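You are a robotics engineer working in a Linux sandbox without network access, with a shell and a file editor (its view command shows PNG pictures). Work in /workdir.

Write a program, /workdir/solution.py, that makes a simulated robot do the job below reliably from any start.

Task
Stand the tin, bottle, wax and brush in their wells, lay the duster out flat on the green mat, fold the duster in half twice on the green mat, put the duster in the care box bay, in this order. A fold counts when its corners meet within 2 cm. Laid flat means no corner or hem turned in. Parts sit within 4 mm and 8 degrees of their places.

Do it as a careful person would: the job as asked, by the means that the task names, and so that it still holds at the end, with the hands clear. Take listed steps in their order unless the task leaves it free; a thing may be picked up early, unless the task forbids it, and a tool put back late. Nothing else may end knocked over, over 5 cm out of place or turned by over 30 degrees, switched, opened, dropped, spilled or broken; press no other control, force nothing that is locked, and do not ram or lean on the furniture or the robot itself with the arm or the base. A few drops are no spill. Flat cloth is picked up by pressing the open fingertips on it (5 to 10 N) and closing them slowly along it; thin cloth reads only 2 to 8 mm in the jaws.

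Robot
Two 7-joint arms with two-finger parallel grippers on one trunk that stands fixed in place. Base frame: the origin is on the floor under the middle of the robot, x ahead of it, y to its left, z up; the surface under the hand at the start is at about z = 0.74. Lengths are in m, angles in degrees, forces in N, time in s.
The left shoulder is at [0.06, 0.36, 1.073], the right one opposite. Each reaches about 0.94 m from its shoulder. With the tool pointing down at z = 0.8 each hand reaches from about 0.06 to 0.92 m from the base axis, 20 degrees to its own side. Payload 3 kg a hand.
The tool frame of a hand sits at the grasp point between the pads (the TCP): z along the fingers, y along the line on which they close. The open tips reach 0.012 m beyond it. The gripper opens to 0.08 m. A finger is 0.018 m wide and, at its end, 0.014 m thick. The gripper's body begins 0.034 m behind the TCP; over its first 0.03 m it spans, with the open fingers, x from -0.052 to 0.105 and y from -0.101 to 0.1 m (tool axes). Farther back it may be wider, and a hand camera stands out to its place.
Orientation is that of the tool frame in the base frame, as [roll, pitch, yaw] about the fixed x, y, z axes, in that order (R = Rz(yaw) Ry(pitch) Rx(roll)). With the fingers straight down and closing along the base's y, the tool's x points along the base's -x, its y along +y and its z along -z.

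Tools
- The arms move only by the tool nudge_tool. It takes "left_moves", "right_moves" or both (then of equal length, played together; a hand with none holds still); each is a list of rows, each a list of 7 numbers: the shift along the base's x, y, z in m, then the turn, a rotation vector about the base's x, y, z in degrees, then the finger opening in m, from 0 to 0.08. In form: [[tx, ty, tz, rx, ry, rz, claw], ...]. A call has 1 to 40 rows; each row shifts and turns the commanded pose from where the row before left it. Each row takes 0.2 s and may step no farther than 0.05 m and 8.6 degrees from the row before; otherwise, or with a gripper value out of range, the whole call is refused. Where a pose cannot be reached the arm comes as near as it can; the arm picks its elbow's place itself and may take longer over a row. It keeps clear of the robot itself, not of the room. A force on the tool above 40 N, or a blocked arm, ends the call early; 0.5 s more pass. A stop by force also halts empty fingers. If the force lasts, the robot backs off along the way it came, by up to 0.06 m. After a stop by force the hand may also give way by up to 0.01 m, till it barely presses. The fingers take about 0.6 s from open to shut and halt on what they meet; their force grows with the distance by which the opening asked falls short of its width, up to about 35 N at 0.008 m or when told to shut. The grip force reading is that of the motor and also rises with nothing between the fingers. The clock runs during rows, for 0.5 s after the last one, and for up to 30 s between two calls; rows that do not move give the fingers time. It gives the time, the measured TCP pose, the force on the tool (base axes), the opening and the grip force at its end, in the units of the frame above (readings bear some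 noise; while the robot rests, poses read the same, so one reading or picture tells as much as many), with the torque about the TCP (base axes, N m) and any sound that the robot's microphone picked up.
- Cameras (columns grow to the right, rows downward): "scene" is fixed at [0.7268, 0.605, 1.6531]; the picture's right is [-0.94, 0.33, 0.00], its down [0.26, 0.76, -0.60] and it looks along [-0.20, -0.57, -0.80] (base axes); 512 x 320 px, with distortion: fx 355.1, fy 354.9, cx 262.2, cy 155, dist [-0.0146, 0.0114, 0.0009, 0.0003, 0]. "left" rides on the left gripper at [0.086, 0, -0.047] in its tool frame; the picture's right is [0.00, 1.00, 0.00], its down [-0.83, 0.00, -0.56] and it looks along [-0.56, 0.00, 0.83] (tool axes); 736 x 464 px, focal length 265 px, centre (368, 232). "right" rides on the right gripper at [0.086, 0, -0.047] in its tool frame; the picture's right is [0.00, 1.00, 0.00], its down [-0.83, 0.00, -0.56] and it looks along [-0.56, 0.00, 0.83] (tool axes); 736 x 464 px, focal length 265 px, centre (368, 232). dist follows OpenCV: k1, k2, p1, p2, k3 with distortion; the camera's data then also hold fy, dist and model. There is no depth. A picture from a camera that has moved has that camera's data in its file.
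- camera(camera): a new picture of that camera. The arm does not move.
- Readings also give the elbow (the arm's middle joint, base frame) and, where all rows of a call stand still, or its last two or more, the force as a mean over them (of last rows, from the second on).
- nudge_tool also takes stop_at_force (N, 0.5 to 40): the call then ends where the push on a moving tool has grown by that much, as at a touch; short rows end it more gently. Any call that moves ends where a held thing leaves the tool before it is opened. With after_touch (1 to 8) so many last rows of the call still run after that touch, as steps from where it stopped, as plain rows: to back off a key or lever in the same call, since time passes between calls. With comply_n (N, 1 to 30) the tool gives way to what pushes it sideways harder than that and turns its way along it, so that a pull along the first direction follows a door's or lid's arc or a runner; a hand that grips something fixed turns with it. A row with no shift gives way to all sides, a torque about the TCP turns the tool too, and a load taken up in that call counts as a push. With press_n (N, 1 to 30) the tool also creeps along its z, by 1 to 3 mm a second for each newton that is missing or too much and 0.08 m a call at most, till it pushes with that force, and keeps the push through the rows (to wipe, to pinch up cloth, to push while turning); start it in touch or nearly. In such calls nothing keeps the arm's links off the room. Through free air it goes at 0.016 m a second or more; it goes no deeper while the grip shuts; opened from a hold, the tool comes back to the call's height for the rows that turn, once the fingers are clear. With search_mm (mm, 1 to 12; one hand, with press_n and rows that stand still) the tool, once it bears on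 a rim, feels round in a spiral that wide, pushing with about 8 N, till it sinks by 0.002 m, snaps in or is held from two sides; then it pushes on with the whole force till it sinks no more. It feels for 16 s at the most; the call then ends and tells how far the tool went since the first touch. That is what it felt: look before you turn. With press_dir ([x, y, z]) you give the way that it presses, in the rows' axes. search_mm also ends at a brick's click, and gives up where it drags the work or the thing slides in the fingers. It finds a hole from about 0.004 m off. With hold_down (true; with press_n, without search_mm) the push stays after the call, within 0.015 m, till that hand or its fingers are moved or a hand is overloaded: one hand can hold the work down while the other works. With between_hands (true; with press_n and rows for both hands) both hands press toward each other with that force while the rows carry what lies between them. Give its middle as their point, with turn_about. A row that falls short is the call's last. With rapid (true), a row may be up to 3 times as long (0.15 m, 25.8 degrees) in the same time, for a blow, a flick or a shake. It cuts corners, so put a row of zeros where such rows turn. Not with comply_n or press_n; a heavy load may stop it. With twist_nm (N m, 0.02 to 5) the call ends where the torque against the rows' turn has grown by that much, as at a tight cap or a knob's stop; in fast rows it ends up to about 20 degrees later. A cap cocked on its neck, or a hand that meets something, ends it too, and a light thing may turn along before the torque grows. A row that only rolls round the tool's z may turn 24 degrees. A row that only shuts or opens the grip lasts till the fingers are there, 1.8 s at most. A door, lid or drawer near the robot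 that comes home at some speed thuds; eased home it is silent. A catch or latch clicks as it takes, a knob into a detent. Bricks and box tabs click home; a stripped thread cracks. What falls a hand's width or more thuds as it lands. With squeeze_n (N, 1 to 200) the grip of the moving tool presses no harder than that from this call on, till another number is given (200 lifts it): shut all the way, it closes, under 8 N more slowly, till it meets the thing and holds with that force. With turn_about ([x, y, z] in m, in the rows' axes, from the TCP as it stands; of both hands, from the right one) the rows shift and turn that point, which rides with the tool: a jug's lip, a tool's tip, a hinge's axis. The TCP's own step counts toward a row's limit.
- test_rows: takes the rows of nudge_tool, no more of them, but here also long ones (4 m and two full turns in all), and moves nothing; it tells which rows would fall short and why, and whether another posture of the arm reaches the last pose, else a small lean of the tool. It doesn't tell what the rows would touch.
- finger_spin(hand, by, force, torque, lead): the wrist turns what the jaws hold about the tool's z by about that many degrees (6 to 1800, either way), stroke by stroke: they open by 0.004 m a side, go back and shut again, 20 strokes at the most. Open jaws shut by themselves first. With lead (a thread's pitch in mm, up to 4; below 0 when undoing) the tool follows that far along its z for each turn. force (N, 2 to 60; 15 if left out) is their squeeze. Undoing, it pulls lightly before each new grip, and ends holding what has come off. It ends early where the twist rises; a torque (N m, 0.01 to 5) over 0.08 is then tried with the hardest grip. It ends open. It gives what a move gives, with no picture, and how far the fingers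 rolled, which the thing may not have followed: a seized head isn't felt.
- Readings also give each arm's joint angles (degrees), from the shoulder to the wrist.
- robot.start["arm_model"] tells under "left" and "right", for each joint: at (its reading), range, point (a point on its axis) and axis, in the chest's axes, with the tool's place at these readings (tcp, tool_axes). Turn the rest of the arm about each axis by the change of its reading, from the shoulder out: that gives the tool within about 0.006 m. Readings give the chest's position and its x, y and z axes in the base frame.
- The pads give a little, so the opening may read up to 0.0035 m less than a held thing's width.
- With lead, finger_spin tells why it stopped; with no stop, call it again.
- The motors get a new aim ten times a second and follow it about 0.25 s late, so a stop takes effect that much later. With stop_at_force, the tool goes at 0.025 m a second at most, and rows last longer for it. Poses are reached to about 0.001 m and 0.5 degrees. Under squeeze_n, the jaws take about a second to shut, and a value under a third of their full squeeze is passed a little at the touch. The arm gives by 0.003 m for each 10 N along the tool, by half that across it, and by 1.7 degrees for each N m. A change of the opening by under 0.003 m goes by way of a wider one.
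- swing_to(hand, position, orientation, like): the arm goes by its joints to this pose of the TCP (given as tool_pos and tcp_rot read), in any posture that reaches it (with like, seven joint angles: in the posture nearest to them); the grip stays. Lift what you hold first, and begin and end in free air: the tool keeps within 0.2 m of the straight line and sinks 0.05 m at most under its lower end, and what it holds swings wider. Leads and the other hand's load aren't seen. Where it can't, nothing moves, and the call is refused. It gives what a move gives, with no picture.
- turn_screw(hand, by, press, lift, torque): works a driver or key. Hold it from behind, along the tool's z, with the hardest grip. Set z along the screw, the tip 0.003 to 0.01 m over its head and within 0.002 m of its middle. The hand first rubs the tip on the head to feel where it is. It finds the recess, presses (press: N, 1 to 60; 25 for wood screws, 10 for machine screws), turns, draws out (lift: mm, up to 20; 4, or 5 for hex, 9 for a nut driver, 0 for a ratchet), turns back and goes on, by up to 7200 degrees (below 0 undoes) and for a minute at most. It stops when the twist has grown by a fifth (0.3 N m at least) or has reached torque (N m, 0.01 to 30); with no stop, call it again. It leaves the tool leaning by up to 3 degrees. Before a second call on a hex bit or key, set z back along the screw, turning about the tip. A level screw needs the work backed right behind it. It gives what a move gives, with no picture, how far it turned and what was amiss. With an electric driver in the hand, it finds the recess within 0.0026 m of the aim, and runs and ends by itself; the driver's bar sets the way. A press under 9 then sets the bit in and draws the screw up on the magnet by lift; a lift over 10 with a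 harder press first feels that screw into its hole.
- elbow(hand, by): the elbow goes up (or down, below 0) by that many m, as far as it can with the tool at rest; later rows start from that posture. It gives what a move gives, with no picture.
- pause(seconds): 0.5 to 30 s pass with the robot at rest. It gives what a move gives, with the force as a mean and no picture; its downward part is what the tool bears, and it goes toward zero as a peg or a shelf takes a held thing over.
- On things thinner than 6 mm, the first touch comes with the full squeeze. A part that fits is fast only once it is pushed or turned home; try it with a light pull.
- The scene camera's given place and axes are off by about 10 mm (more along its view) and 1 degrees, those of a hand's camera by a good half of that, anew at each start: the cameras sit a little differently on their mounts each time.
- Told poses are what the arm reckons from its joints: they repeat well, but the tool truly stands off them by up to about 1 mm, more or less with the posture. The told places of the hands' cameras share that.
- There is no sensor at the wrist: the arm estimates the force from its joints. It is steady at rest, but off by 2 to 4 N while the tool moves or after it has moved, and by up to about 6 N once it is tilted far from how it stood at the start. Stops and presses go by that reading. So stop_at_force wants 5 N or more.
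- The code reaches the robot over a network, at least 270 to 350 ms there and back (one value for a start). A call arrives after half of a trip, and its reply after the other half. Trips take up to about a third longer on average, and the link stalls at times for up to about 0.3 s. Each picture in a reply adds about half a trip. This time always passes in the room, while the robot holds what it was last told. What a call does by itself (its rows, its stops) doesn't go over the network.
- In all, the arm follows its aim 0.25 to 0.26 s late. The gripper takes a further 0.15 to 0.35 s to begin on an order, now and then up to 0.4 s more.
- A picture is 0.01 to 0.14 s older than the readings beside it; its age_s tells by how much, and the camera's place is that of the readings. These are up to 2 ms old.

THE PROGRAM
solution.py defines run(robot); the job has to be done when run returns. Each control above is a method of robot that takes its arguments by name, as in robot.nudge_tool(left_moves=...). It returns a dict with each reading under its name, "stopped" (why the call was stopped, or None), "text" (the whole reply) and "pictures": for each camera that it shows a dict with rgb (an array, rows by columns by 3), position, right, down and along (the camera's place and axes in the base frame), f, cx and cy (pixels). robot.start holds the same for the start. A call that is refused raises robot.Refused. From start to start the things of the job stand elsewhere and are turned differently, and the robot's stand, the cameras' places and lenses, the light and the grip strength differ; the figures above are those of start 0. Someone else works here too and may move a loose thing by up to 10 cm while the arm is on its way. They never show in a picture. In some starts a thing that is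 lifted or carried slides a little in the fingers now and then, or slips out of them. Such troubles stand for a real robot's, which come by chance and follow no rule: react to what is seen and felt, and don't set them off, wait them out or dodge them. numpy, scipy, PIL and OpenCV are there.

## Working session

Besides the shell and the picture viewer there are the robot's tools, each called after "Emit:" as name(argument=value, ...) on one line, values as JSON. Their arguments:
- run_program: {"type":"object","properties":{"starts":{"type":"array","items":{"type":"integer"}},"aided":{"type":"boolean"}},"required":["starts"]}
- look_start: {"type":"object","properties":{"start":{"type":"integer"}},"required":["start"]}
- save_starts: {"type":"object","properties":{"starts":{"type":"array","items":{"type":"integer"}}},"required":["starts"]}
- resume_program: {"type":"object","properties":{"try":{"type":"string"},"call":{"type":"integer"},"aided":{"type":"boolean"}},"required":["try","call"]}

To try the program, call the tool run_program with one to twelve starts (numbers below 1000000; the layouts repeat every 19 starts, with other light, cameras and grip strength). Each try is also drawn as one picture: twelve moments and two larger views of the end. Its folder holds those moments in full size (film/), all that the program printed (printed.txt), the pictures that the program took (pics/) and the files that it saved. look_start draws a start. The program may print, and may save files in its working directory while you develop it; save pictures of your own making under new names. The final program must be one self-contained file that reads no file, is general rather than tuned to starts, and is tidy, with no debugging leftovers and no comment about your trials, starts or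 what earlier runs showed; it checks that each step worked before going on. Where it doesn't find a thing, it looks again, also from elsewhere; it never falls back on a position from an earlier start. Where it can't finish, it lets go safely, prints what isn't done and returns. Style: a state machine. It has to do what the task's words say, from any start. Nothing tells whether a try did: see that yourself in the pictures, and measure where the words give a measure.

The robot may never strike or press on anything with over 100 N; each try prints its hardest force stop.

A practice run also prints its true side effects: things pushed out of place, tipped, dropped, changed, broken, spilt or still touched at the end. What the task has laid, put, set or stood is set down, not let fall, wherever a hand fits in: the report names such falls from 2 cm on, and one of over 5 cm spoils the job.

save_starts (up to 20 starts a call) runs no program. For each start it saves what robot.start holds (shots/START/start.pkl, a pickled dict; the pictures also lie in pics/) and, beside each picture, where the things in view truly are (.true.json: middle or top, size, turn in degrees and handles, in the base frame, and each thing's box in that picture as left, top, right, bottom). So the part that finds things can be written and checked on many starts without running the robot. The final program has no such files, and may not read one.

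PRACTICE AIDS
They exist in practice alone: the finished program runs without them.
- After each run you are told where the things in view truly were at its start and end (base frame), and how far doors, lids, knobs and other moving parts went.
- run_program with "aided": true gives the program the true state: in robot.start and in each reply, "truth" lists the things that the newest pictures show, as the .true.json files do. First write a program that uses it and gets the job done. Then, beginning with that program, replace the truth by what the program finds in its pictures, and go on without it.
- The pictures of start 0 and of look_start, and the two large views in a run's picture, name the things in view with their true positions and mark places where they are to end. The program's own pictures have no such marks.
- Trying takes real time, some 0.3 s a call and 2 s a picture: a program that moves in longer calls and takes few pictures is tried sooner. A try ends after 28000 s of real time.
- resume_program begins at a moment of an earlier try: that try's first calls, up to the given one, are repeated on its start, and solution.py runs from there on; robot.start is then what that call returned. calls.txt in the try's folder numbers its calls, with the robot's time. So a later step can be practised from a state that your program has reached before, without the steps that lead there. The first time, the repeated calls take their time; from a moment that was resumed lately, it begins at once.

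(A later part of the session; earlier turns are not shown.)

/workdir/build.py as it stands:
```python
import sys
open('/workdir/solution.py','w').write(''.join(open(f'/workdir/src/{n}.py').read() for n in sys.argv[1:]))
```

```bash
cd /workdir && ls && ls src && cat variants.txt && cat queue.txt && cat mk.sh && wc -l src/*.py solution.py
```

```text
__pycache__
build.py
cal8.pkl
cam.py
col8.pkl
dv.py
heaps.py
kin.py
lg.py
lib.py
mk.sh
mm.py
mont.py
pics
poses8.pkl
queue.bak
queue.txt
runs
shots
show.sh
solution.py
src
start0
t_box.py
t_box2.py
t_cal.py
t_col.py
t_dbg.py
t_det.py
t_lab.py
t_one.py
t_out.py
t_parts.py
t_plan.py
t_v.py
t_well.py
tops.py
v
variants.txt
a_head.py
b_arms.py
c_view.py
d_bench.py
d_parts.py
devbase.py
e_plan.py
exp1.py
exp2.py
exp3.py
exp4.py
exp5.py
exp6.py
f_outline.py
g_seat.py
h_cloth.py
i_job.py
old_h_cloth1.py
old_h_cloth2.py
x1.py
{'all':dict(skip=1,layings=4,setbacks=4,nofold=1),
 3:dict(), 7:dict(), 8:dict(shake=1), 9:dict(), 11:dict(shake=1), 15:dict(drag1=1), 17:dict(drag1=1), 1:dict(), 18:dict(drag1=1), 4:dict()}

#!/bin/bash
cd /workdir; python3 build.py a_head b_arms c_view d_bench d_parts e_plan f_outline devbase g_seat h_cloth ${@:-i_job}; python3 -m pyflakes solution.py 2>/dev/null | grep -v -E 'redefinition|imported' | head; python3 -c "import solution"
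    92 src/a_head.py
   158 src/b_arms.py
   234 src/c_view.py
   105 src/d_bench.py
   199 src/d_parts.py
    48 src/devbase.py
   192 src/e_plan.py
    99 src/exp1.py
    20 src/exp2.py
    19 src/exp3.py
    20 src/exp4.py
    26 src/exp5.py
     8 src/exp6.py
   130 src/f_outline.py
   238 src/g_seat.py
   401 src/h_cloth.py
   146 src/i_job.py
   306 src/old_h_cloth1.py
   372 src/old_h_cloth2.py
    16 src/x1.py
  1943 solution.py
  4772 total
```

```bash
cd /workdir && cat src/h_cloth.py
```

```text
# ------------------------------------------------------------------ holding the duster

# How to pinch: the opening, the TCP's way in from the edge, the lean that keeps the outer finger
# down, the layers under the fingers, and the least width which tells that they are all held.
Bite = namedtuple("Bite", "jaw inset lean layers least")
Hold = namedtuple("Hold", "pose bite")
TIP_BITE = Bite(0.045, 0.022, 0, 2, 0.0008)
HEM_BITE = Bite(0.04, 0.012, 0, 1, 0.0008)
MIDDLE_BITE = Bite(0.07, 0.0, 0, 2, 0.003)
SPINE_BITE = Bite(0.06, 0.026, 2, 4, 0.0015)
IN_FROM_CORNER = 0.016
TOUCH_Z, LAY_Z = TABLE_Z + 0.0125, TABLE_Z + 0.03
V = {}  # DEV


def edge_hold(p, outward, prefer, bite):
    """The hold whose jaws close across an edge at p, with its yaw nearest to the one given."""
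    yaw = prefer + wrap(bearing(outward) + 90 - prefer, 180)
    return Hold(Pose(p - bite.inset * outward, tool(yaw, bite.lean, bearing(-outward))), bite)


def yaw_of(pose):
    return tilt_and_yaw(pose.R)[1]


class Cloth:
    """Sees the duster, pinches it up, carries it and lets it go."""

    def __init__(self, bench):
        self.bench, self.arms = bench, bench.arms
        self.outline = None
        self.holds = {}
        self.missed = []

    def on_mat(self, x, y, z=TABLE_Z):
        """A point given from the middle of the mat, along its edges as seen from the robot."""
        return at_height(placed(self.bench.mat, (x, y, 0)), z)

    def obstacles(self):
        return Planner(self.bench.box, self.bench.parts, None).obstacles(None)

    def look(self, spot=None):
        """Take the duster's outline from straight above."""
        spot = self.on_mat(-0.08, 0) if spot is None else spot
        for aside in (*ASIDE, (0, 0.35, 0), (0, -0.25, 0)):
            hand = "left" if (spot + aside)[1] > max(0.0, self.bench.mat.p[1] + 0.2) else "right"
            view = self.bench.look(hand, eye_pose(spot + aside, 180, 0, 0.42))
            try:
                self.outline = Outline(view, spot + aside)
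            except Setback:
                continue
            log('outline', self.outline.area / SQUARE ** 2, self.outline.whole, [(np.round(c.p[:2], 3).tolist(), round(c.angle), np.round(c.runs, 2).tolist(), round(c.blunt * 1000)) for c in self.outline.corners()]); log_cloth(self.bench.robot)  # DEV
            if self.outline.whole:
                return self.outline
            spot = at_height(self.outline.middle - [0.09, 0, 0], TABLE_Z)
        raise Setback("the duster is not wholly in sight")

    def reaching(self, hand, p, yaw):
        """The pose with the least lean at which the hand gets to a point."""
        heading, obstacles = bearing(p - shoulder(hand)), self.obstacles()
        for lean, swerve in itertools.product(range(0, 61, 3), (0, 15, -15, 30, -30)):
            pose = Pose(p, tool(yaw, lean, heading + swerve))
            if within_reach(hand, pose, 0.005) and gap_to(obstacles, placed(pose, HAND_BODY)) > 0.008:
                return pose
        raise Setback("the way for the duster is out of reach")

    def touching(self, hold):
        """The pose of a hold when the fingertips are just over the cloth."""
        ground = ground_level(self.bench.box, hold.pose.p) - TABLE_Z
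        return Pose(at_height(hold.pose.p, TOUCH_Z + ground + 0.0015 + 0.0008 * hold.bite.layers), hold.pose.R)

    def can_pinch(self, holds):
        poses = {h: raised(self.touching(hold), 0.001) for h, hold in holds.items()}
        return all(within_reach(h, pose, 0.005) and gap_to(
            self.obstacles(), placed(pose, hand_points(holds[h].bite.jaw))) > 0.002
            for h, pose in poses.items()) and (
                len(holds) == 1 or self.arms.can_follow(*self.arms.overhead(**poses)))

    def misses_at(self, p):
        return sum(norm((p - spot)[:2]) < 0.035 for spot in self.missed)

    def pinch(self, holds):
        """Press open fingertips on the cloth and close them slowly, after a last look at it.

        Fingers that straddle a narrow tip stay just clear of the bare mat instead.
        """
        arms = self.arms
        self.missed += [hold.pose.p for hold in holds.values()]
        arms.park(*[h for h in HANDS if h not in holds])
        above = {h: Pose(at_height(hold.pose.p, 0.84), hold.pose.R) for h, hold in holds.items()}
        arms.move(*arms.overhead(**above), *[still(h) for h in holds])
        low, pressing = {}, []
        for hand, hold in holds.items():
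            close = Outline(self.bench.picture(hand), hold.pose.p, 0.1)
            shift = self.outline.correction(close, hold.pose.p)
            low[hand] = Pose(self.touching(hold).p + shift, hold.pose.R)
            tips = placed(hold.pose, [(0, s * (hold.bite.jaw / 2 + 0.005), 0) for s in (1, -1)])
            log('shift', hand, shift * 1000, [round(self.outline.depth(p) * 1000) for p in tips])  # DEV
            if max(map(self.outline.depth, tips)) > 0.008:
                pressing.append(hand)
        arms.move({**{h: at_height(low[h].p, 0.82) for h in holds},
                   **{h + "_jaw": holds[h].bite.jaw for h in holds}, "rows": 2}, low, step=0.02)
        self.holds = holds
        straddling = [h for h in holds if h not in pressing]
        for hands, settle, options in ((straddling, -0.0015, {}), (pressing, 0, {"press_n": 8})):
            if hands:
                count = round(max(holds[h].bite.jaw for h in hands) / 0.006)
                arms.move({**{h: raised(arms.aim[h], settle) for h in hands}, "rows": 3},
                          *[{h + "_jaw": s * holds[h].bite.jaw for h in hands} for s in np.linspace(1, 0, count + 1)[1:]],
                          {**dict.fromkeys(hands), "rows": 2}, **options)
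        log('pinched', [arms.width(h) for h in holds], pressing); log_cloth(self.bench.robot)  # DEV
        arms.feel({h: raised(arms.aim[h], 0.03) for h in holds}, *[still(h) for h in holds], step=0.01)
        log('lifted', [arms.width(h) for h in holds])  # DEV
        self.missed[-len(holds):] = [hold.pose.p for h, hold in holds.items() if arms.width(h) < 0.0008]
        if min(map(arms.width, holds)) < 0.0008:
            raise Setback("the fingers took up no cloth")

    def carry(self, way, step=0.035):
        """Go through way points that map hands to a point and a yaw, leaning as needed."""
        arms = self.arms
        arms.move(*[{h: self.reaching(h, *point[h]) for h in point} for point in way], step=step)
        arms.aim.update({h: arms.pose(h) for h in self.holds})
        if any(arms.width(h) < hold.bite.least for h, hold in self.holds.items()):
            raise Setback("the duster is not fully in the jaws")

    def let_go(self, ahead=None, layers=1):
        """Open the jaws; with a way ahead, stroke the edge that they held out flat."""
        arms, holds = self.arms, self.holds
        arms.move({**{h + "_jaw": V.get('open', 0.025) for h in holds}, "rows": 4})
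        self.holds = {}
        if ahead is not None:
            log_cloth(self.bench.robot)  # DEV
            arms.feel(*[{h: self.skimming(h, arms.aim[h].p + s * holds[h].bite.jaw * ahead, layers) for h in holds}
                        for s in (0, V.get('sweep', 1))], step=0.015)
        arms.move({h: raised(arms.aim[h], 0.08) for h in holds}, step=0.025)
        for h in holds: dev_pic(self.bench.robot, h)  # DEV
        log_cloth(self.bench.robot)  # DEV

    def skimming(self, hand, p, layers):
        """The pose at which the fingertips just clear so many layers of cloth."""
        pose = self.reaching(hand, at_height(p, LAY_Z - 0.008), yaw_of(self.arms.aim[hand]))
        lowest = placed(pose, hand_points(0.025))[:, 2].min()
        return raised(pose, TABLE_Z + V.get('skim', 0.003) + 0.001 * layers - lowest)

    def put_down(self):
        """Lay whatever the hands still hold of the duster down, and open them."""
        arms = self.arms
        if not self.holds:
            return
        holding = [h for h in self.holds if arms.width(h) > 0.0008]
        if len(holding) == 1 and arms.aim[holding[0]].p[2] > 0.87:
            self.holds = {holding[0]: self.holds[holding[0]]}
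            arms.park(OTHER[holding[0]])
            return self.draw_out()
        if holding:
            arms.feel({h: at_height(arms.aim[h].p, LAY_Z + 0.005) for h in holding}, step=0.02)
        self.let_go()

    def draw_out(self):
        """Hang the duster from the one hand that holds it, and draw it out across the mat."""
        (hand,) = self.holds
        now, yaw = self.arms.aim[hand], -90 * SIDE[hand]
        line = np.clip(0.57 - self.bench.mat.p[0], -0.08, 0.0)
        start = self.on_mat(line, 0.2, 1.16)
        end = self.on_mat(line - 0.03, -0.22 if hand == "right" else 0.0, LAY_Z)
        self.carry([{hand: (at_height(now.p, max(0.9, now.p[2])), yaw_of(now))},
                    {hand: (at_height((now.p + start) / 2, 1.17), yaw)}, {hand: (start, yaw)}], 0.045)
        self.carry([{hand: (start + s * (end - start), yaw)} for s in np.linspace(0, 1, 6)[1:]])
        self.let_go()


# ------------------------------------------------------------------ laying the duster out

class Spreading:
    """Opens the duster by hanging it between both hands, at last by the two ends of one hem."""

    def __init__(self, cloth):
        self.cloth, self.arms = cloth, cloth.arms
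        self.last_held = []

    def step(self):
        cloth, outline = self.cloth, self.cloth.outline
        self.arms.park("left")
        for kind in (self.hem_holds, self.tip_holds)[:2 * (self.last_held != [] or not V.get('drag1'))]:
            for _, holds in sorted(kind(outline), key=lambda choice: -choice[0]):
                left, right = (holds[h].pose.p for h in HANDS)
                if (abs(wrap(bearing(left - right) - 90)) < 70 and cloth.misses_at(left) < 3
                        and cloth.misses_at(right) < 3 and cloth.can_pinch(holds)):
                    log('ACT', kind.__name__[:-6], *[h.pose.p[:2] for h in holds.values()])  # DEV
                    return self.lay_by_two(holds, kind == self.hem_holds)
        spots = [(norm(p - outline.middle) - 0.1 * cloth.misses_at(p), p) for p in outline.tips()]
        for hand, (_, p) in itertools.product(("right", "left"), sorted(spots, key=lambda spot: -spot[0])):
            for flip in (1, -1):
                hold = self.tip_hold(p, outline.outward_at(p), flip)
                if cloth.can_pinch({hand: hold}):
                    log('ACT drag', hold.pose.p[:2])  # DEV
                    cloth.pinch({hand: hold})
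                    cloth.draw_out()
                    cloth.missed, self.last_held = [], [self.arms.aim[hand].p]
                    return
        raise Setback("the duster is out of reach")

    def tip_hold(self, p, outward, flip=1):
        """The hold whose jaws close across a tip of the duster; deeper where one has failed."""
        inset = TIP_BITE.inset + 0.012 * self.cloth.misses_at(p - TIP_BITE.inset * outward)
        return Hold(Pose(p - inset * outward, tool(bearing(-flip * outward))), TIP_BITE)

    def hem_hold(self, hand, p, outward):
        """The hold whose jaws close across a hem; deeper where one has failed."""
        more = 0.008 * self.cloth.misses_at(p)
        return edge_hold(p, outward, -90 * SIDE[hand], HEM_BITE._replace(jaw=HEM_BITE.jaw + more, inset=HEM_BITE.inset + more))

    def hem_holds(self, outline):
        """Holds at the two ends of a long stretch of hem that starts at a square corner."""
        corners = list(filter(is_square, outline.corners()))
        for corner in corners:
            for arm, run, side in zip(corner.arms, corner.runs, (1, -1)):
                far = outline.nearest(corner.p + min(run, SQUARE) * arm)
                mates = [c.p for c in corners if norm(c.p - far) < 0.035]
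                far = mates[0] if mates else far
                along, length = unit(far - corner.p), norm(far - corner.p)
                if 0.22 < length < SQUARE + 0.012 and not self.is_last_fold(corner.p, far, outline):
                    ends = [corner.p + IN_FROM_CORNER * along, far - IN_FROM_CORNER * along]
                    while outline.depth(ends[1] + 0.036 * side * left_of(along)) < 0.003 and norm(ends[1] - ends[0]) > 0.2:
                        ends[1] = ends[1] - 0.005 * along
                    yield length + 0.03 * bool(mates), {
                        h: self.hem_hold(h, p, -side * left_of(along)) for h, p in zip(HANDS, sorted(ends, key=lambda p: -p[1]))}

    def is_last_fold(self, a, b, outline):
        """Whether two points are the ends of the line that the duster last hung from, doubled."""
        return outline.area < 0.8 * SQUARE ** 2 and len(self.last_held) == 2 and all(
            min(norm((p - held)[:2]) for held in self.last_held) < 0.06 for p in (a, b))

    def tip_holds(self, outline):
        """Holds at two tips of the edge, the farther apart and the more like corners the better."""
        corners = list(filter(is_square, outline.corners()))
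        for ends in itertools.combinations(outline.tips(), 2):
            ends = sorted(ends, key=lambda p: -p[1])
            along, worth, holds = unit(ends[0] - ends[1]), min(norm(ends[0] - ends[1]), V.get('cap', 0.3)), {}
            if worth < 0.19 or self.is_last_fold(*ends, outline):
                continue
            for hand, p in zip(HANDS, ends):
                holds[hand] = self.tip_hold(p, unit(outline.outward_at(p) + SIDE[hand] * along))
                worth -= 0.03 * self.cloth.misses_at(p)
                for corner in corners:
                    if norm(corner.p - p) < 0.015 and outline.area > 0.33 * SQUARE ** 2:
                        k = int(np.argmin([SIDE[hand] * arm @ along for arm in corner.arms]))
                        arm = corner.arms[k]
                        holds[hand] = self.hem_hold(hand, corner.p + IN_FROM_CORNER * arm, (2 * k - 1) * left_of(arm))
                        worth += 0.03
            yield worth, holds

    def pull_taut(self, heading):
        """Draw the hands apart until the duster between them pulls."""
        arms, across = self.arms, compass(heading + 90)
        room = 0.4 - norm(arms.aim["left"].p - arms.aim["right"].p)
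        arms.feel({h: arms.aim[h].p + SIDE[h] * room / 2 * across for h in HANDS}, step=V.get('pull', 0.0015), stop_at_force=6)
        log('taut', norm(arms.pose("left").p - arms.pose("right").p), arms.reading['stopped'], arms.reading['left_ft_force'], arms.reading['right_ft_force'])  # DEV
        return norm(arms.pose("left").p - arms.pose("right").p) - 0.006

    def lay_by_two(self, holds, is_hem):
        """Hang the duster between both hands and lay it down, moving away from the robot."""
        cloth, arms = self.cloth, self.arms
        cloth.pinch(holds)
        cloth.missed = []
        left, right = (arms.pose(h).p for h in HANDS)
        span, ahead = norm(left - right) - 0.003, bearing(cloth.bench.mat.R[:, 0])

        def pair(middle, z, heading):
            return {h: (at_height(middle + SIDE[h] * span / 2 * compass(heading + 90), z),
                        heading - 90 * SIDE[h]) for h in HANDS}

        near = np.clip(0.42 - cloth.bench.mat.p[0], 0.022 - MAT_HALF, 0.06 - MAT_HALF)
        depth = SQUARE - 0.03
        start, top = cloth.on_mat(near - 0.06, 0.0), TABLE_Z + depth + 0.035
        middle, heading = (left + right) / 2, bearing(left - right) - 90
        rise = [{h: (p, yaw_of(holds[h].pose)) for h, (p, _) in pair(middle, 0.84, heading).items()}]
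        rise += [pair(middle + s * (start - middle), min(top + 0.02, 0.87 + 0.45 * s), heading + s * (ahead - heading))
                 for s in np.linspace(0, 1, 6)[1:]]
        cloth.carry(rise, 0.04)
        if not is_hem:
            span = self.pull_taut(ahead)
            depth *= min(1, (SQUARE - 0.025) / span)
            cloth.carry([pair(start, top, ahead)])
            if V.get('shake'): arms.feel(*[{h: arms.aim[h].p + d for h in HANDS} for d in [np.array([0.07, 0, 0.05]), np.zeros(3)] * 3], still('left', 5), step=0.15, rapid=True)  # DEV
        dev_pic(cloth.bench.robot, 'scene'); log('hanging', span); log_cloth(cloth.bench.robot)  # DEV
        end, top = cloth.on_mat(near + depth, min(0.0, 0.15 - span / 2)), TABLE_Z + depth + 0.035
        cloth.carry([pair(start + s * (end - start), top + s * (LAY_Z - top), ahead)
                     for s in np.linspace(0, 1, 8)], 0.03)
        self.last_held = [arms.aim[h].p for h in HANDS]
        cloth.let_go(compass(ahead) if is_hem else None)


# ------------------------------------------------------------------ folding and stowing the duster

class Folding:
    """Folds the flat duster away from the robot, then from right to left, and stows it."""

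    def __init__(self, cloth):
        self.cloth, self.arms = cloth, cloth.arms

    def lies_folded(self, folds):
        """Whether the outline is that of the duster with so many neat folds."""
        outline = self.cloth.outline
        ring = outline.quadrangle()
        sides = np.linalg.norm(ring - np.roll(ring, -1, 0), axis=1)
        wanted = SQUARE / np.array([(1, 1), (1, 2), (2, 2)][folds] * 2)
        log('sides', folds, (sides - wanted) * 1000, outline.area / np.prod(wanted[:2]))  # DEV
        if folds == 0:
            corners = [c for c in outline.corners() if is_square(c) and c.blunt < 0.005]
            return len(corners) == 4 and abs(sides - wanted).max() < 0.012 and outline.area > 0.955 * SQUARE ** 2
        return abs(sides - wanted).max() < 0.02 and abs(outline.area / np.prod(wanted[:2]) - 1) < 0.12

    def lies_on_mat(self):
        mat = self.cloth.bench.mat
        return abs((self.cloth.outline.points - mat.p) @ mat.R)[:, :2].max() < MAT_HALF

    def first_fold(self):
        """The holds for the first fold, their targets, and the way out from the held edge."""
        near_left, near_right, far_right, far_left = self.cloth.outline.quadrangle()
        near, far = unit(near_left - near_right), unit(far_left - far_right)
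        return ({h: edge_hold(p - SIDE[h] * IN_FROM_CORNER * near, left_of(near), -90 * SIDE[h], HEM_BITE)
                 for h, p in zip(HANDS, (near_left, near_right))},
                {h: p - SIDE[h] * IN_FROM_CORNER * far for h, p in zip(HANDS, (far_left, far_right))},
                left_of(near))

    def side_points(self, share):
        """Points on the right and the left edge, this share of the way from the near edge."""
        near_left, near_right, far_right, far_left = self.cloth.outline.quadrangle()
        return near_right + share * (far_right - near_right), near_left + share * (far_left - near_left)

    def fold(self, holds, targets, outward):
        """Pinch an edge, and take it over in a low arch to its targets on the opposite edge."""
        cloth, arms = self.cloth, self.arms
        cloth.pinch(holds)
        starts = {h: arms.pose(h).p for h in holds}
        bite = holds["right"].bite
        slides = dict.fromkeys(holds, 0.3 * bite.jaw * outward)

        def arch(*shares):
            """The pinch has drawn the duster along, and has gathered as much again in the jaws."""
            gathered = {h: bite.inset + slides[h] @ outward + V.get('extra', 0.007) for h in holds}
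            spans = {h: targets[h] + slides[h] + gathered[h] * outward - starts[h] for h in holds}
            return [{h: (at_height(starts[h] + (s + (1 - np.cos(np.pi * s)) / 2) / 2 * spans[h],
                                   TOUCH_Z + 0.004 + 0.012 * s + 0.085 * np.sin(np.pi * s)),
                         yaw_of(holds[h].pose)) for h in holds} for s in shares]

        try:
            cloth.carry(arch(0.15, 0.25), 0.025)
        except Setback:
            arms.move({h: at_height(starts[h] - 0.01 * outward, LAY_Z) for h in holds}, step=0.025)
            cloth.let_go(outward, bite.layers)
            raise
        cloth.carry(arch(0.375, 0.5, 0.6), 0.025)
        for hand in holds:
            close = Outline(cloth.bench.picture(hand), targets[hand], 0.14)
            shift, misfit = cloth.outline.shift_to(close, targets[hand], slides[hand], 0.09 / len(holds))
            log('slide', hand, shift * 1000, misfit * 1000, arms.width(hand) * 1000); log_cloth(cloth.bench.robot)  # DEV
            if misfit < 0.003:
                slides[hand] = shift
        cloth.carry(arch(0.75, 0.875, 1), 0.025)
        cloth.let_go(-outward, 2 * bite.layers)

    def lay_hanging(self, length, foot, ahead, drag):
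        """Lift the duster by its last fold, and lay it down with its hems at the foot."""
        cloth, start = self.cloth, self.arms.pose("right")
        yaw = yaw_of(start) + wrap(bearing(ahead) + 90 - yaw_of(start), 180)
        foot = foot - drag * ahead
        top = TABLE_Z + RIM_Z * (foot[2] > TABLE_Z) + length + 0.04
        cloth.carry([{"right": (at_height(start.p, top), yaw_of(start))}], 0.025)
        dev_pic(cloth.bench.robot, 'scene'); log('hanging', self.arms.width('right') * 1000); log_cloth(cloth.bench.robot)  # DEV
        cloth.carry([{"right": (at_height(foot, top), yaw)}] + [
            {"right": (foot + (length + drag) * (1 - s) * ahead + (0.016 + length * s ** V.get('pow', 0.8)) * UP, yaw)}
            for s in np.linspace(1, 0, 7)], 0.025)
        log('laid'); log_cloth(cloth.bench.robot)  # DEV
        cloth.let_go()

    def fold_at_middle(self):
        """Pinch both layers across their middle, so that the two halves hang together."""
        right, left = self.side_points(V.get('s', 0.5))
        across, bite = unit(right - left), V.get('bite2', MIDDLE_BITE)
        hold = edge_hold((right + left) / 2, across, 0, bite)
        self.cloth.pinch({"right": hold})
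        self.lay_hanging((norm(right - left) - bite.jaw) / 2, at_height(hold.pose.p - 0.08 * across, TABLE_Z), across,
                         V.get('drag', 0.06))

    def stow(self):
        """Hang the folded duster from its last fold, and lay it down in the bay the same way up."""
        box, share = self.cloth.bench.box, V.get('ss', 0.5)
        spine, hems = self.side_points(share)
        width, bite = norm(spine - hems), V.get('bite4', SPINE_BITE)
        self.cloth.pinch({"right": edge_hold(spine, unit(spine - hems), 0, bite)})
        self.lay_hanging(width - bite.inset - 0.01, placed(box, BAY_MIDDLE + [(share - 0.5) * SQUARE / 2, width / 2 - 0.01, 0]),
                         -box.R[:, 1], V.get('drag4', 0.03))

    def lies_in_bay(self):
        box = self.cloth.bench.box
        x, y, _ = ((self.cloth.outline.points - box.p) @ box.R).T
        return x.min() > BOX_WALL - BOX_HALF[0] and x.max() < INSERT_X and abs(y).max() < BOX_HALF[1] - BOX_WALL
```

```bash
cd /workdir && cat src/i_job.py src/devbase.py src/f_outline.py
```

```text
# ------------------------------------------------------------------ the job

MOST_SETBACKS, MOST_LAYINGS = 40, 40


class Job:
    """The state machine: each state does one step, and gives the state that comes next."""

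    def __init__(self, robot):
        self.robot, self.arms = robot, Arms(robot)
        self.bench = Bench(robot, self.arms)
        self.cloth = Cloth(self.bench)
        self.spreading, self.folding = Spreading(self.cloth), Folding(self.cloth)
        self.seating = None
        self.folds, self.stowed = 0, False
        self.setbacks = self.layings = 0

    def run(self):
        state = self.survey
        while state:
            try:
                state = state()
            except (Setback, self.robot.Refused) as trouble:
                print(f"Setback: {trouble}")
                log('SETBACK', trouble)  # DEV
                self.setbacks += 1
                if self.setbacks >= V.get('setbacks', 99): return  # DEV
                state = self.recover if self.setbacks < MOST_SETBACKS else self.give_up
                if self.setbacks > MOST_SETBACKS + 2:
                    state = self.report

    def survey(self):
        if V.get('exp'): restore(self.bench, V['run']); exec(open('/workdir/src/' + V['exp']).read(), {**globals(), 'job': self, 'A': self.arms, 'C': self.cloth, 'F': self.folding, 'robot': self.robot}); return None  # DEV
        if V.get('run'): restore(self.bench, V['run']); self.folds = V.get('folds', 0); self.bench.seated = set(PARTS); return self.judge_duster  # DEV
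        self.bench.survey(self.setbacks)
        if V.get('skip'): self.bench.seated = set(PARTS); self.bench.parts = {}; return self.judge_duster  # DEV
        return self.choose_part

    def review(self):
        if V.get('skip'): return self.finish if self.stowed else self.judge_duster  # DEV
        self.bench.overview(self.setbacks)
        return self.choose_part

    def choose_part(self):
        for name, part in PARTS.items():
            if name not in self.bench.seated:
                if name not in self.bench.parts:
                    raise Setback(f"the {name} is not in sight")
                self.seating = Seating(self.bench, part)
                return self.pick_part
        if V.get('parts'): return self.finish  # DEV
        return self.finish if self.stowed else self.judge_duster

    def pick_part(self):
        self.seating.pick()
        return self.carry_part

    def carry_part(self):
        self.seating.carry()
        return self.seat_part

    def seat_part(self):
        self.seating.set_down()
        return self.review

    def judge_duster(self):
        """Look at the duster, and go on from how it truly lies."""
        self.cloth.look()
        folding = self.folding
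        if self.folds == 2 and folding.lies_folded(2):
            return self.stow_duster
        self.folds = min(self.folds, 1)
        if self.folds == 1 and folding.lies_folded(1):
            return self.fold_again
        self.folds = 0
        if folding.lies_folded(0) and folding.lies_on_mat() and self.cloth.can_pinch(folding.first_fold()[0]):
            return self.fold_once
        if self.layings >= V.get('layings', 99): return None  # DEV
        return self.spread_duster if self.layings < MOST_LAYINGS else self.give_up

    def spread_duster(self):
        self.layings += 1
        self.spreading.step()
        return self.judge_duster

    def fold_once(self):
        log('ACT fold1')  # DEV
        if V.get('nofold'): return None  # DEV
        self.folding.fold(*self.folding.first_fold())
        self.folds = 1
        return self.judge_duster

    def fold_again(self):
        log('ACT fold2')  # DEV
        self.folding.fold_at_middle()
        self.folds = 2
        return self.judge_duster

    def stow_duster(self):
        log('ACT stow')  # DEV
        if V.get('nostow'): return None  # DEV
        self.folding.stow()
        return self.check_bay

    def check_bay(self):
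        self.cloth.look(placed(self.bench.box, BAY_MIDDLE - [0.04, 0, FLOOR_Z]))
        if not (self.folding.lies_in_bay() and self.folding.lies_folded(2)):
            self.folds = 0
            if V: return None  # DEV
            raise Setback("the duster does not lie folded in the bay")
        self.stowed = True
        return self.review

    def recover(self):
        """Set down what the hands hold, and lift them clear for a new look."""
        self.free_hands()
        return self.survey if self.bench.mat is None else self.review

    def free_hands(self):
        if self.seating:
            self.seating.put_back()
        self.cloth.put_down()
        low = {h: raised(pose, 0.07) for h, pose in self.arms.aim.items() if pose.p[2] < 0.85}
        if low:
            self.arms.feel(low, step=0.02)

    def give_up(self):
        self.free_hands()
        return self.finish

    def finish(self):
        self.arms.park(*HANDS)
        return self.report

    def report(self):
        undone = [f"the {name} is not in its well" for name in PARTS if name not in self.bench.seated]
        if not self.stowed:
            undone += [f"the duster has {self.folds} of its 2 folds and is not stowed in the bay"]
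        print("Not done: " + "; ".join(undone) if undone else "The job is done.")


def run(robot):
    robot = Spy(robot); V.update(variant() if robot.start['t'] < 1 else pop_variant())  # DEV
    Job(robot).run()


import os, re, time, pickle
def log(*a):
    with open('log.txt','a') as f: f.write(' '.join(str(np.round(x,4).tolist()) if isinstance(x,(np.ndarray,float)) else str(x) for x in a)+'\n')
def start_no(): return int(re.findall(r'start(\d+)',os.getcwd())[-1])
class Spy:
    def __init__(s,robot):
        s.r=robot; s.start=robot.start; s.Refused=robot.Refused; s.n=0; s.last=robot.start; s.truth={}; s.note(robot.start); s.t0=time.time()
    def note(s,o):
        for t in o.get('truth',[]): s.truth[t['name']]=t
    def __getattr__(s,name):
        def f(**k):
            o=getattr(s.r,name)(**k); s.n+=1; s.note(o)
            if name=='camera':
                d=s.truth.get('duster')
                import glob
                fs=sorted(glob.glob('pics/*.png'))
                log(f"#{s.n} pic {os.path.basename(fs[-1]) if fs else ''}")
                if fs:
                    with open('shots.pkl','ab') as g: pickle.dump(dict(file=fs[-1],n=s.n,truth=dict(s.truth),now=[t['name'] for t in o.get('truth',[])],jaw=s.last.get(k['camera']+'_width',0.08)),g)
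            elif name=='test_rows':
                if 'short' in o['text']: log(f"#{s.n} test",o['text'][:200])
            else:
                s.last=o
                for h in HANDS:
                    if h+'_moves' in k or name!='nudge_tool':
                        log(f"#{s.n} t={o['t']} r={time.time()-s.t0:.0f} {h} {o[h+'_tool_pos']} rot {o[h+'_tcp_rot']} F {o[h+'_ft_force']} w {o[h+'_width']} q {[round(x) for x in o[h+'_joint angles']]}",{a:b for a,b in k.items() if 'moves' not in a} or '',o['stopped'] or '')
            return o
        return f

TN={'tin':'dubbin tin','bottle':'oil bottle','wax':'wax block','brush':'horsehair brush'}
def off_truth(robot,part,pose):
    t=robot.truth.get(TN[part.name])
    if pose is None or t is None: return None if pose is None else np.round(pose.p,4).tolist()
    c=placed(pose,part.middle); return 'ERR',np.round((c-t['centre'])*1e3,1).tolist()+([] if part.is_round else [round(wrap(bearing(pose.R[:,0])-t['yaw']-90,180),1)])+([] if pose.R[2,2]>0.9 else ['LYING'])
def log_cloth(robot):
    d=robot.truth.get('duster')
    if d:
        c=np.array(d['own_corners']); D=np.linalg.norm(c[:,None]-c,axis=2)*1e3
        log('   TRUE',d['lies_open'],d['own_corners'],'top',d['top_z'],'' if np.sort(D.ravel())[7]>60 else f'all {D.max():.0f}' if D.max()<100 else f'pairs {np.sort(D.ravel())[4:8:2].round()}')
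def dev_pic(robot,c): robot.camera(camera=c)
def restore(B,d):
    B.errors,B.casts,mat,box=pickle.load(open(f'/workdir/runs/{d}/cal.dev','rb')); B.mat,B.box=Pose(*mat),Pose(*box)
def pop_variant():
    L=open('/workdir/queue.txt').read().strip().split('\n'); open('/workdir/queue.txt','w').write('\n'.join(L[1:])+'\n'); log('VARIANT',L[0]); print(L[0]); return {**dict(skip=1,setbacks=1,layings=0),**eval('dict('+L[0]+')')}
def variant():
    L=eval(open('/workdir/variants.txt').read()); v={**L.get('all',{}),**L.get(start_no(),{})}; log('VARIANT',v); return v


# ------------------------------------------------------------------ the duster's outline

SQUARE = 0.298
# `arms` point from the corner along its two edges, `runs` tell how far these go on straight.
Corner = namedtuple("Corner", "p angle arms runs blunt")


def left_of(v):
    return np.cross(UP, v)


def crossing(a, u, b, v):
    """Where the level line through a along u meets the one through b along v."""
    return a + u * ((b - a) @ left_of(v)) / (u @ left_of(v))


class Outline:
    """The edge of the duster as a camera sees it on the table: points, anticlockwise."""

    GAP = 0.0015

    def __init__(self, view, middle, half=0.42, height=0.003):
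        chart = Chart(at_height(middle, TABLE_Z + height), half, 0.001)
        blue, seen = chart.draw(view, view.blueness())
        contours = cv2.findContours(np.uint8((blue > 0) & seen), cv2.RETR_EXTERNAL,
                                    cv2.CHAIN_APPROX_NONE)[0]
        contour = max(contours, key=cv2.contourArea, default=None)
        self.area = 0 if contour is None else cv2.contourArea(contour) * chart.cell ** 2
        if self.area < 0.0004:
            raise Setback("the duster is not in sight")
        pixels = contour[::-1 if cv2.contourArea(contour, True) > 0 else 1, 0]
        cut = ~ndimage.binary_erosion(seen, iterations=3)[pixels[:, 1], pixels[:, 0]]
        ring = ndimage.gaussian_filter1d(chart.place(pixels), 1.2, axis=0, mode="wrap")
        length = np.r_[0, np.cumsum(np.linalg.norm(np.diff(ring, axis=0), axis=1))]
        at = np.arange(0, length[-1], self.GAP)
        self.points = np.stack([np.interp(at, length, c) for c in ring.T], 1)
        self.true = np.interp(at, length, cut) == 0
        self.whole, self.eye = self.true.all(), view.eye.p
        moments = cv2.moments(contour)
        self.middle = chart.place(np.array([moments["m10"], moments["m01"]]) / moments["m00"])

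    def corners(self):
        """The places where the edge turns outwards by more than 50 degrees, in their order."""
        ahead, behind = (np.roll(self.points, k, 0) - self.points for k in (-14, 14))
        angles = np.degrees(np.arctan2(np.cross(ahead, behind)[:, 2], (ahead * behind).sum(1))) % 360
        angles = angles + 1e-6 * np.arange(len(angles))
        tips = (angles == ndimage.minimum_filter1d(angles, 25, mode="wrap")) & (angles < 130)
        return [self._corner(k) for k in np.nonzero(tips & self.true)[0]]

    def _corner(self, k):
        tip, lines = self.points[k], []
        for way in (1, -1):
            arm = self.points[(k + way * np.arange(5, 215)) % len(self.points)]
            for end in range(12, len(arm)):
                chord = arm[end] - arm[0]
                if abs((arm[:end] - arm[0]) @ left_of(unit(chord))).max() > 0.003 + 0.015 * norm(chord):
                    break
            start = arm[:min(40, max(12, end - 5))]
            along = np.linalg.svd(start - start.mean(0), full_matrices=False)[2][0]
            along *= np.sign(along @ (arm[11] - arm[0]))
            lines.append((start.mean(0), along, norm(arm[end] - tip)))
        (a, u, _), (b, v, _) = lines
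        angle = (bearing(v) - bearing(u)) % 360
        p = crossing(a, u, b, v) if 60 < angle < 120 else tip
        return Corner(p, angle, (u, v), (lines[0][2], lines[1][2]), norm(p - tip))

    def tips(self):
        """The points of the edge that stand out farthest in some direction."""
        hull = cv2.approxPolyDP(cv2.convexHull(np.float32(self.points[:, :2])), 0.008, True)[:, 0]
        return [self.nearest(at_height(p, self.middle[2])) for p in hull]

    def depth(self, p):
        """How far inside the edge a point lies."""
        return cv2.pointPolygonTest(np.float32(self.points[:, :2] * 1000), tuple(1000 * p[:2]), True) / 1000

    def nearest(self, p):
        return self.points[np.argmin(np.linalg.norm(self.points - p, axis=1))]

    def outward_at(self, tip):
        """The way that the cloth points at a tip of its edge."""
        k = np.argmin(np.linalg.norm(self.points - tip, axis=1))
        return unit(self.points[k] - self.points[np.arange(k - 30, k + 31) % len(self.points)].mean(0))

    def quadrangle(self):
        """Corners of four lines that are fitted to the edge, anticlockwise from near left."""
        ring = np.c_[cv2.boxPoints(cv2.minAreaRect(np.float32(self.points[:, :2]))), self.points[:4, 2]]
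        ring = ring[np.argsort([(bearing(p - ring.mean(0)) - 90) % 360 for p in ring])]
        sides = []
        for a, b in zip(ring, np.roll(ring, -1, 0)):
            along, across = unit(b - a), left_of(unit(b - a))
            s, t = (self.points - a) @ along, (self.points - a) @ across
            own = (abs(s - norm(b - a) / 2) < norm(b - a) / 2 - 0.015) & (t < 0.03)
            slope, offset = np.polyfit(s[own], t[own], 1) if own.sum() > 10 else (0, 0)
            sides.append((a + offset * across, unit(along + slope * across)))
        return np.array([crossing(*sides[k - 1], *sides[k]) for k in range(4)])

    def shift_to(self, other, spot, shift=np.zeros(3), radius=0.045):
        """How far the edge near a spot has to move to lie on that of another outline."""
        near = self.points[np.linalg.norm((self.points - spot)[:, :2], axis=1) < radius]
        edge = other.points[other.true]
        if len(near) == 0 or len(edge) == 0:
            return shift, np.inf
        tree = cKDTree(edge)
        for _ in range(30):
            distance, nearest = tree.query(near + shift)
            weights = 1 / (1 + (distance / max(2 * np.median(distance), 0.002)) ** 2) ** 2
            shift = shift + np.average(edge[nearest] - near - shift, 0, weights)
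        return at_height(shift, 0), np.median(distance)

    def correction(self, close, spot):
        """How far the edge near a spot is from where this outline has it, told by a closer one.

        An edge that stands up from the table shows in different places from the two cameras.
        """
        if norm((self.nearest(spot) - spot)[:2]) > 0.04:
            return np.zeros(3)
        shift, misfit = self.shift_to(close, spot)
        slant, close_slant = (at_height(spot - o.eye, 0) / (o.eye - spot)[2] for o in (self, close))
        apart = close_slant - slant
        height = np.clip(shift @ apart / (apart @ apart + 0.02), 0, 0.03)
        log('correction', shift * 1000, misfit * 1000, height * 1000)  # DEV
        if misfit > 0.008 or norm(shift - height * apart) > 0.022:
            raise Setback("the duster is not where it was")
        return shift - height * close_slant


def is_square(corner, slack=12):
    return abs(corner.angle - 90) < slack and min(corner.runs) > 0.035 and corner.blunt < 0.008
```

```bash
cd /workdir && cat src/a_head.py src/b_arms.py; ./mk.sh
```

```text
import copy
import itertools
from collections import namedtuple

import cv2
import numpy as np
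from scipy import ndimage
from scipy.spatial import ConvexHull, cKDTree
from scipy.spatial.transform import Rotation

HANDS = ("left", "right")
SIDE = {"left": 1, "right": -1}
OTHER = {"left": "right", "right": "left"}
TABLE_Z = 0.74
UP = np.array([0.0, 0.0, 1.0])


class Setback(Exception):
    """A step did not work; the state machine looks again and goes on from what it sees."""


# ------------------------------------------------------------------ geometry

Pose = namedtuple("Pose", "p R")
DOWN = np.diag([-1.0, 1.0, -1.0])


def turn(vector):
    """Rotation matrix of a rotation vector in degrees."""
    return Rotation.from_rotvec(np.asarray(vector, float), degrees=True).as_matrix()


def turn_of(R):
    return Rotation.from_matrix(R).as_rotvec(degrees=True)


def compass(angle):
    return np.array([np.cos(np.radians(angle)), np.sin(np.radians(angle)), 0.0])


def bearing(v):
    return float(np.degrees(np.arctan2(v[1], v[0])))


def wrap(angle, period=360.0):
    return (angle + period / 2) % period - period / 2


def norm(v):
    return float(np.linalg.norm(v))


def unit(v):
    return np.asarray(v, float) / max(norm(v), 1e-9)


def at_height(p, z):
    return np.array([p[0], p[1], z])


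def placed(pose, points):
    """Points given in the frame of a pose, in the base frame."""
    return pose.p + np.asarray(points) @ pose.R.T


def chain(a, b):
    """Pose b, given in the frame of pose a, in the base frame."""
    return Pose(placed(a, b.p), a.R @ b.R)


def inverse(pose):
    return Pose(-pose.p @ pose.R, pose.R.T)


def level_pose(x, y, yaw, z=TABLE_Z):
    return Pose(np.array([x, y, z]), turn(yaw * UP))


def tool(yaw, lean=0.0, heading=None):
    """Tool turned by yaw from straight down, its fingers then swung by lean towards heading.

    At yaw 0 the jaws close along y and the camera is on the robot's side.  With the heading
    left out, a positive lean lowers the camera and a negative one raises it.
    """
    heading = yaw if heading is None else heading
    return turn(lean * compass(heading - 90)) @ turn(yaw * UP) @ DOWN


def tilt_and_yaw(R):
    axis = np.cross(-UP, R[:, 2])
    tilt = unit(axis) * np.degrees(np.arctan2(norm(axis), -R[2, 2]))
    return tilt, bearing(-(turn(-tilt) @ R)[:, 0])


# ------------------------------------------------------------------ arms

UPPER_ARM, FOREARM, WRIST_OFFSET, WRIST_TO_TCP = 0.3266, 0.3928, 0.088, 0.207


def shoulder(hand):
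    return np.array([0.06, 0.36 * SIDE[hand], 1.073])


def wrist_of(hand, pose):
    """The wrist centre: on a ring round the tool's axis, on the side of the shoulder."""
    z = pose.R[:, 2]
    ring = pose.p - WRIST_TO_TCP * z
    home = shoulder(hand) - ring
    return ring + WRIST_OFFSET * unit(home - (home @ z) * z)


def spare_reach(hand, pose):
    return UPPER_ARM + FOREARM - norm(wrist_of(hand, pose) - shoulder(hand))


def unwound_yaw(hand, pose):
    """Tilt and yaw of a pose, the yaw on the branch that the last joint can reach."""
    tilt, yaw = tilt_and_yaw(pose.R)
    middle = bearing(pose.p - shoulder(hand)) - 45 * SIDE[hand]
    return tilt, middle + wrap(yaw - middle)


def blend(hand, a, b, shares):
    (tilt_a, yaw_a), (tilt_b, yaw_b) = unwound_yaw(hand, a), unwound_yaw(hand, b)
    return [Pose(a.p + s * (b.p - a.p),
                 turn(tilt_a + s * (tilt_b - tilt_a)) @ tool(yaw_a + s * (yaw_b - yaw_a)))
            for s in shares]


def swept_angle(hand, a, b):
    poses = blend(hand, a, b, np.linspace(0, 1, 9))
    return 8 * max(norm(turn_of(v.R @ u.R.T)) for u, v in zip(poses, poses[1:]))


def elbow_of(hand, wrist):
    """The elbow when it stands straight above the line from the shoulder to the wrist."""
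    line = wrist - shoulder(hand)
    along = np.clip((norm(line) ** 2 + UPPER_ARM ** 2 - FOREARM ** 2) / (2 * norm(line)),
                    -UPPER_ARM, UPPER_ARM)
    lift = unit(np.cross(np.cross(line, UP), line)) * np.sqrt(UPPER_ARM ** 2 - along ** 2)
    return shoulder(hand) + along * unit(line) + lift


def within_reach(hand, pose, spare=0.002):
    roll = unwound_yaw(hand, pose)[1] - bearing(pose.p - shoulder(hand)) + 45 * SIDE[hand]
    return spare < spare_reach(hand, pose) < 0.5 and abs(roll) < 155


def raised(pose, by):
    return Pose(pose.p + by * UP, pose.R)


def still(hand, rows=2):
    """A way point that lets the arm settle."""
    return {hand: None, "rows": rows}


PARK = {h: Pose(np.array([0.4, 0.58 * SIDE[h], 1.02]), tool(-45 * SIDE[h])) for h in HANDS}
PARK_JOINTS = [-33, -21, 0, 149, 0, 53, -78]
CLEAR_Z = 0.9


class Arms:
    """Turns way points into rows, and keeps the newest readings and the commanded poses."""

    def __init__(self, robot):
        self.robot = robot
        self.reading = robot.start
        self.aim = {h: self.pose(h) for h in HANDS}
        self.jaw = {h: float(np.clip(self.width(h), 0, 0.08)) for h in HANDS}

    def pose(self, hand):
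        R = Rotation.from_euler("xyz", self.reading[hand + "_tcp_rot"], degrees=True).as_matrix()
        return Pose(np.array(self.reading[hand + "_tool_pos"], float), R)

    def width(self, hand):
        return self.reading[hand + "_width"]

    def _rows(self, way, step, degrees):
        hands = [h for h in HANDS if any(h in point or h + "_jaw" in point for point in way)]
        aim, jaw, rows = dict(self.aim), dict(self.jaw), {h + "_moves": [] for h in hands}
        for point in way:
            goal = {h: aim[h] if point.get(h) is None else point[h] for h in hands}
            goal = {h: g if isinstance(g, Pose) else Pose(np.array(g, float), aim[h].R)
                    for h, g in goal.items()}
            count = max(max(norm(goal[h].p - aim[h].p) / point.get("step", step),
                            swept_angle(h, aim[h], goal[h]) / degrees) for h in hands)
            count = max(int(np.ceil(count - 1e-6)), point.get("rows", 1))
            for h in hands:
                jaw[h] = float(np.clip(point.get(h + "_jaw", jaw[h]), 0, 0.08))
                poses = blend(h, aim[h], goal[h], np.linspace(0, 1, count + 1))
                rows[h + "_moves"] += [
                    [*map(float, v.p - u.p), *map(float, turn_of(v.R @ u.R.T)), jaw[h]]
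                    for u, v in zip(poses, poses[1:])]
                aim[h] = goal[h]
        return rows, {h: aim[h] for h in hands}, jaw

    def feel(self, *way, step=0.049, **options):
        """Go through the way points; gives why the move was stopped, or None.

        A way point maps "left" and "right" to a pose or a position, "left_jaw" and
        "right_jaw" to an opening, and may set its own "step" and least number of "rows".
        """
        rows, aim, self.jaw = self._rows(way, step, 8.3)
        for first in range(0, max(map(len, rows.values())), 40):
            part = {name: moves[first:first + 40] for name, moves in rows.items()}
            self.reading = self.robot.nudge_tool(**part, **options)
            if self.reading["stopped"]:
                break
        for h in HANDS if self.reading["stopped"] else aim:
            now = self.pose(h)
            as_asked = not self.reading["stopped"] and "press_n" not in options and (
                norm(now.p - aim[h].p) < 0.003 and norm(turn_of(now.R @ aim[h].R.T)) < 1.5)
            self.aim[h] = aim[h] if as_asked else now
        return self.reading["stopped"]

    def move(self, *way, **options):
        """Like feel, for a move that has to arrive."""
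        goals = self._rows(way, 1, 180)[1]
        stopped = self.feel(*way, **options)
        if stopped:
            raise Setback(stopped)
        for hand, goal in goals.items():
            if norm(self.pose(hand).p - goal.p) > 0.012:
                raise Setback(f"the {hand} arm fell short")

    def can_follow(self, *way):
        rows = self._rows([{h: point[h] for h in HANDS if h in point} for point in way], 0.3, 45)[0]
        return "short" not in self.robot.test_rows(**rows)["text"]

    def overhead(self, **goals):
        """Way points that take hands to their goals over the top of everything on the table."""
        def lifted(poses):
            return {h: raised(poses[h], max(0.0, CLEAR_Z - poses[h].p[2])) for h in goals}

        return [lifted(self.aim), lifted(goals), goals]

    def park(self, *hands):
        """Move hands out of the way, and untwist their arms there."""
        away = {h: PARK[h] for h in hands if norm(self.aim[h].p - PARK[h].p) > 0.02}
        if away:
            self.feel(*self.overhead(**away))
        for hand in hands:
            joints = np.array(self.reading[hand + "_joint angles"])
            if abs(joints - PARK_JOINTS).max() > 30:
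                angles = Rotation.from_matrix(PARK[hand].R).as_euler("xyz", degrees=True)
                self.reading = self.robot.swing_to(
                    hand=hand, position=PARK[hand].p.tolist(), orientation=angles.tolist(),
                    like=PARK_JOINTS)
                self.aim[hand] = self.pose(hand)
```

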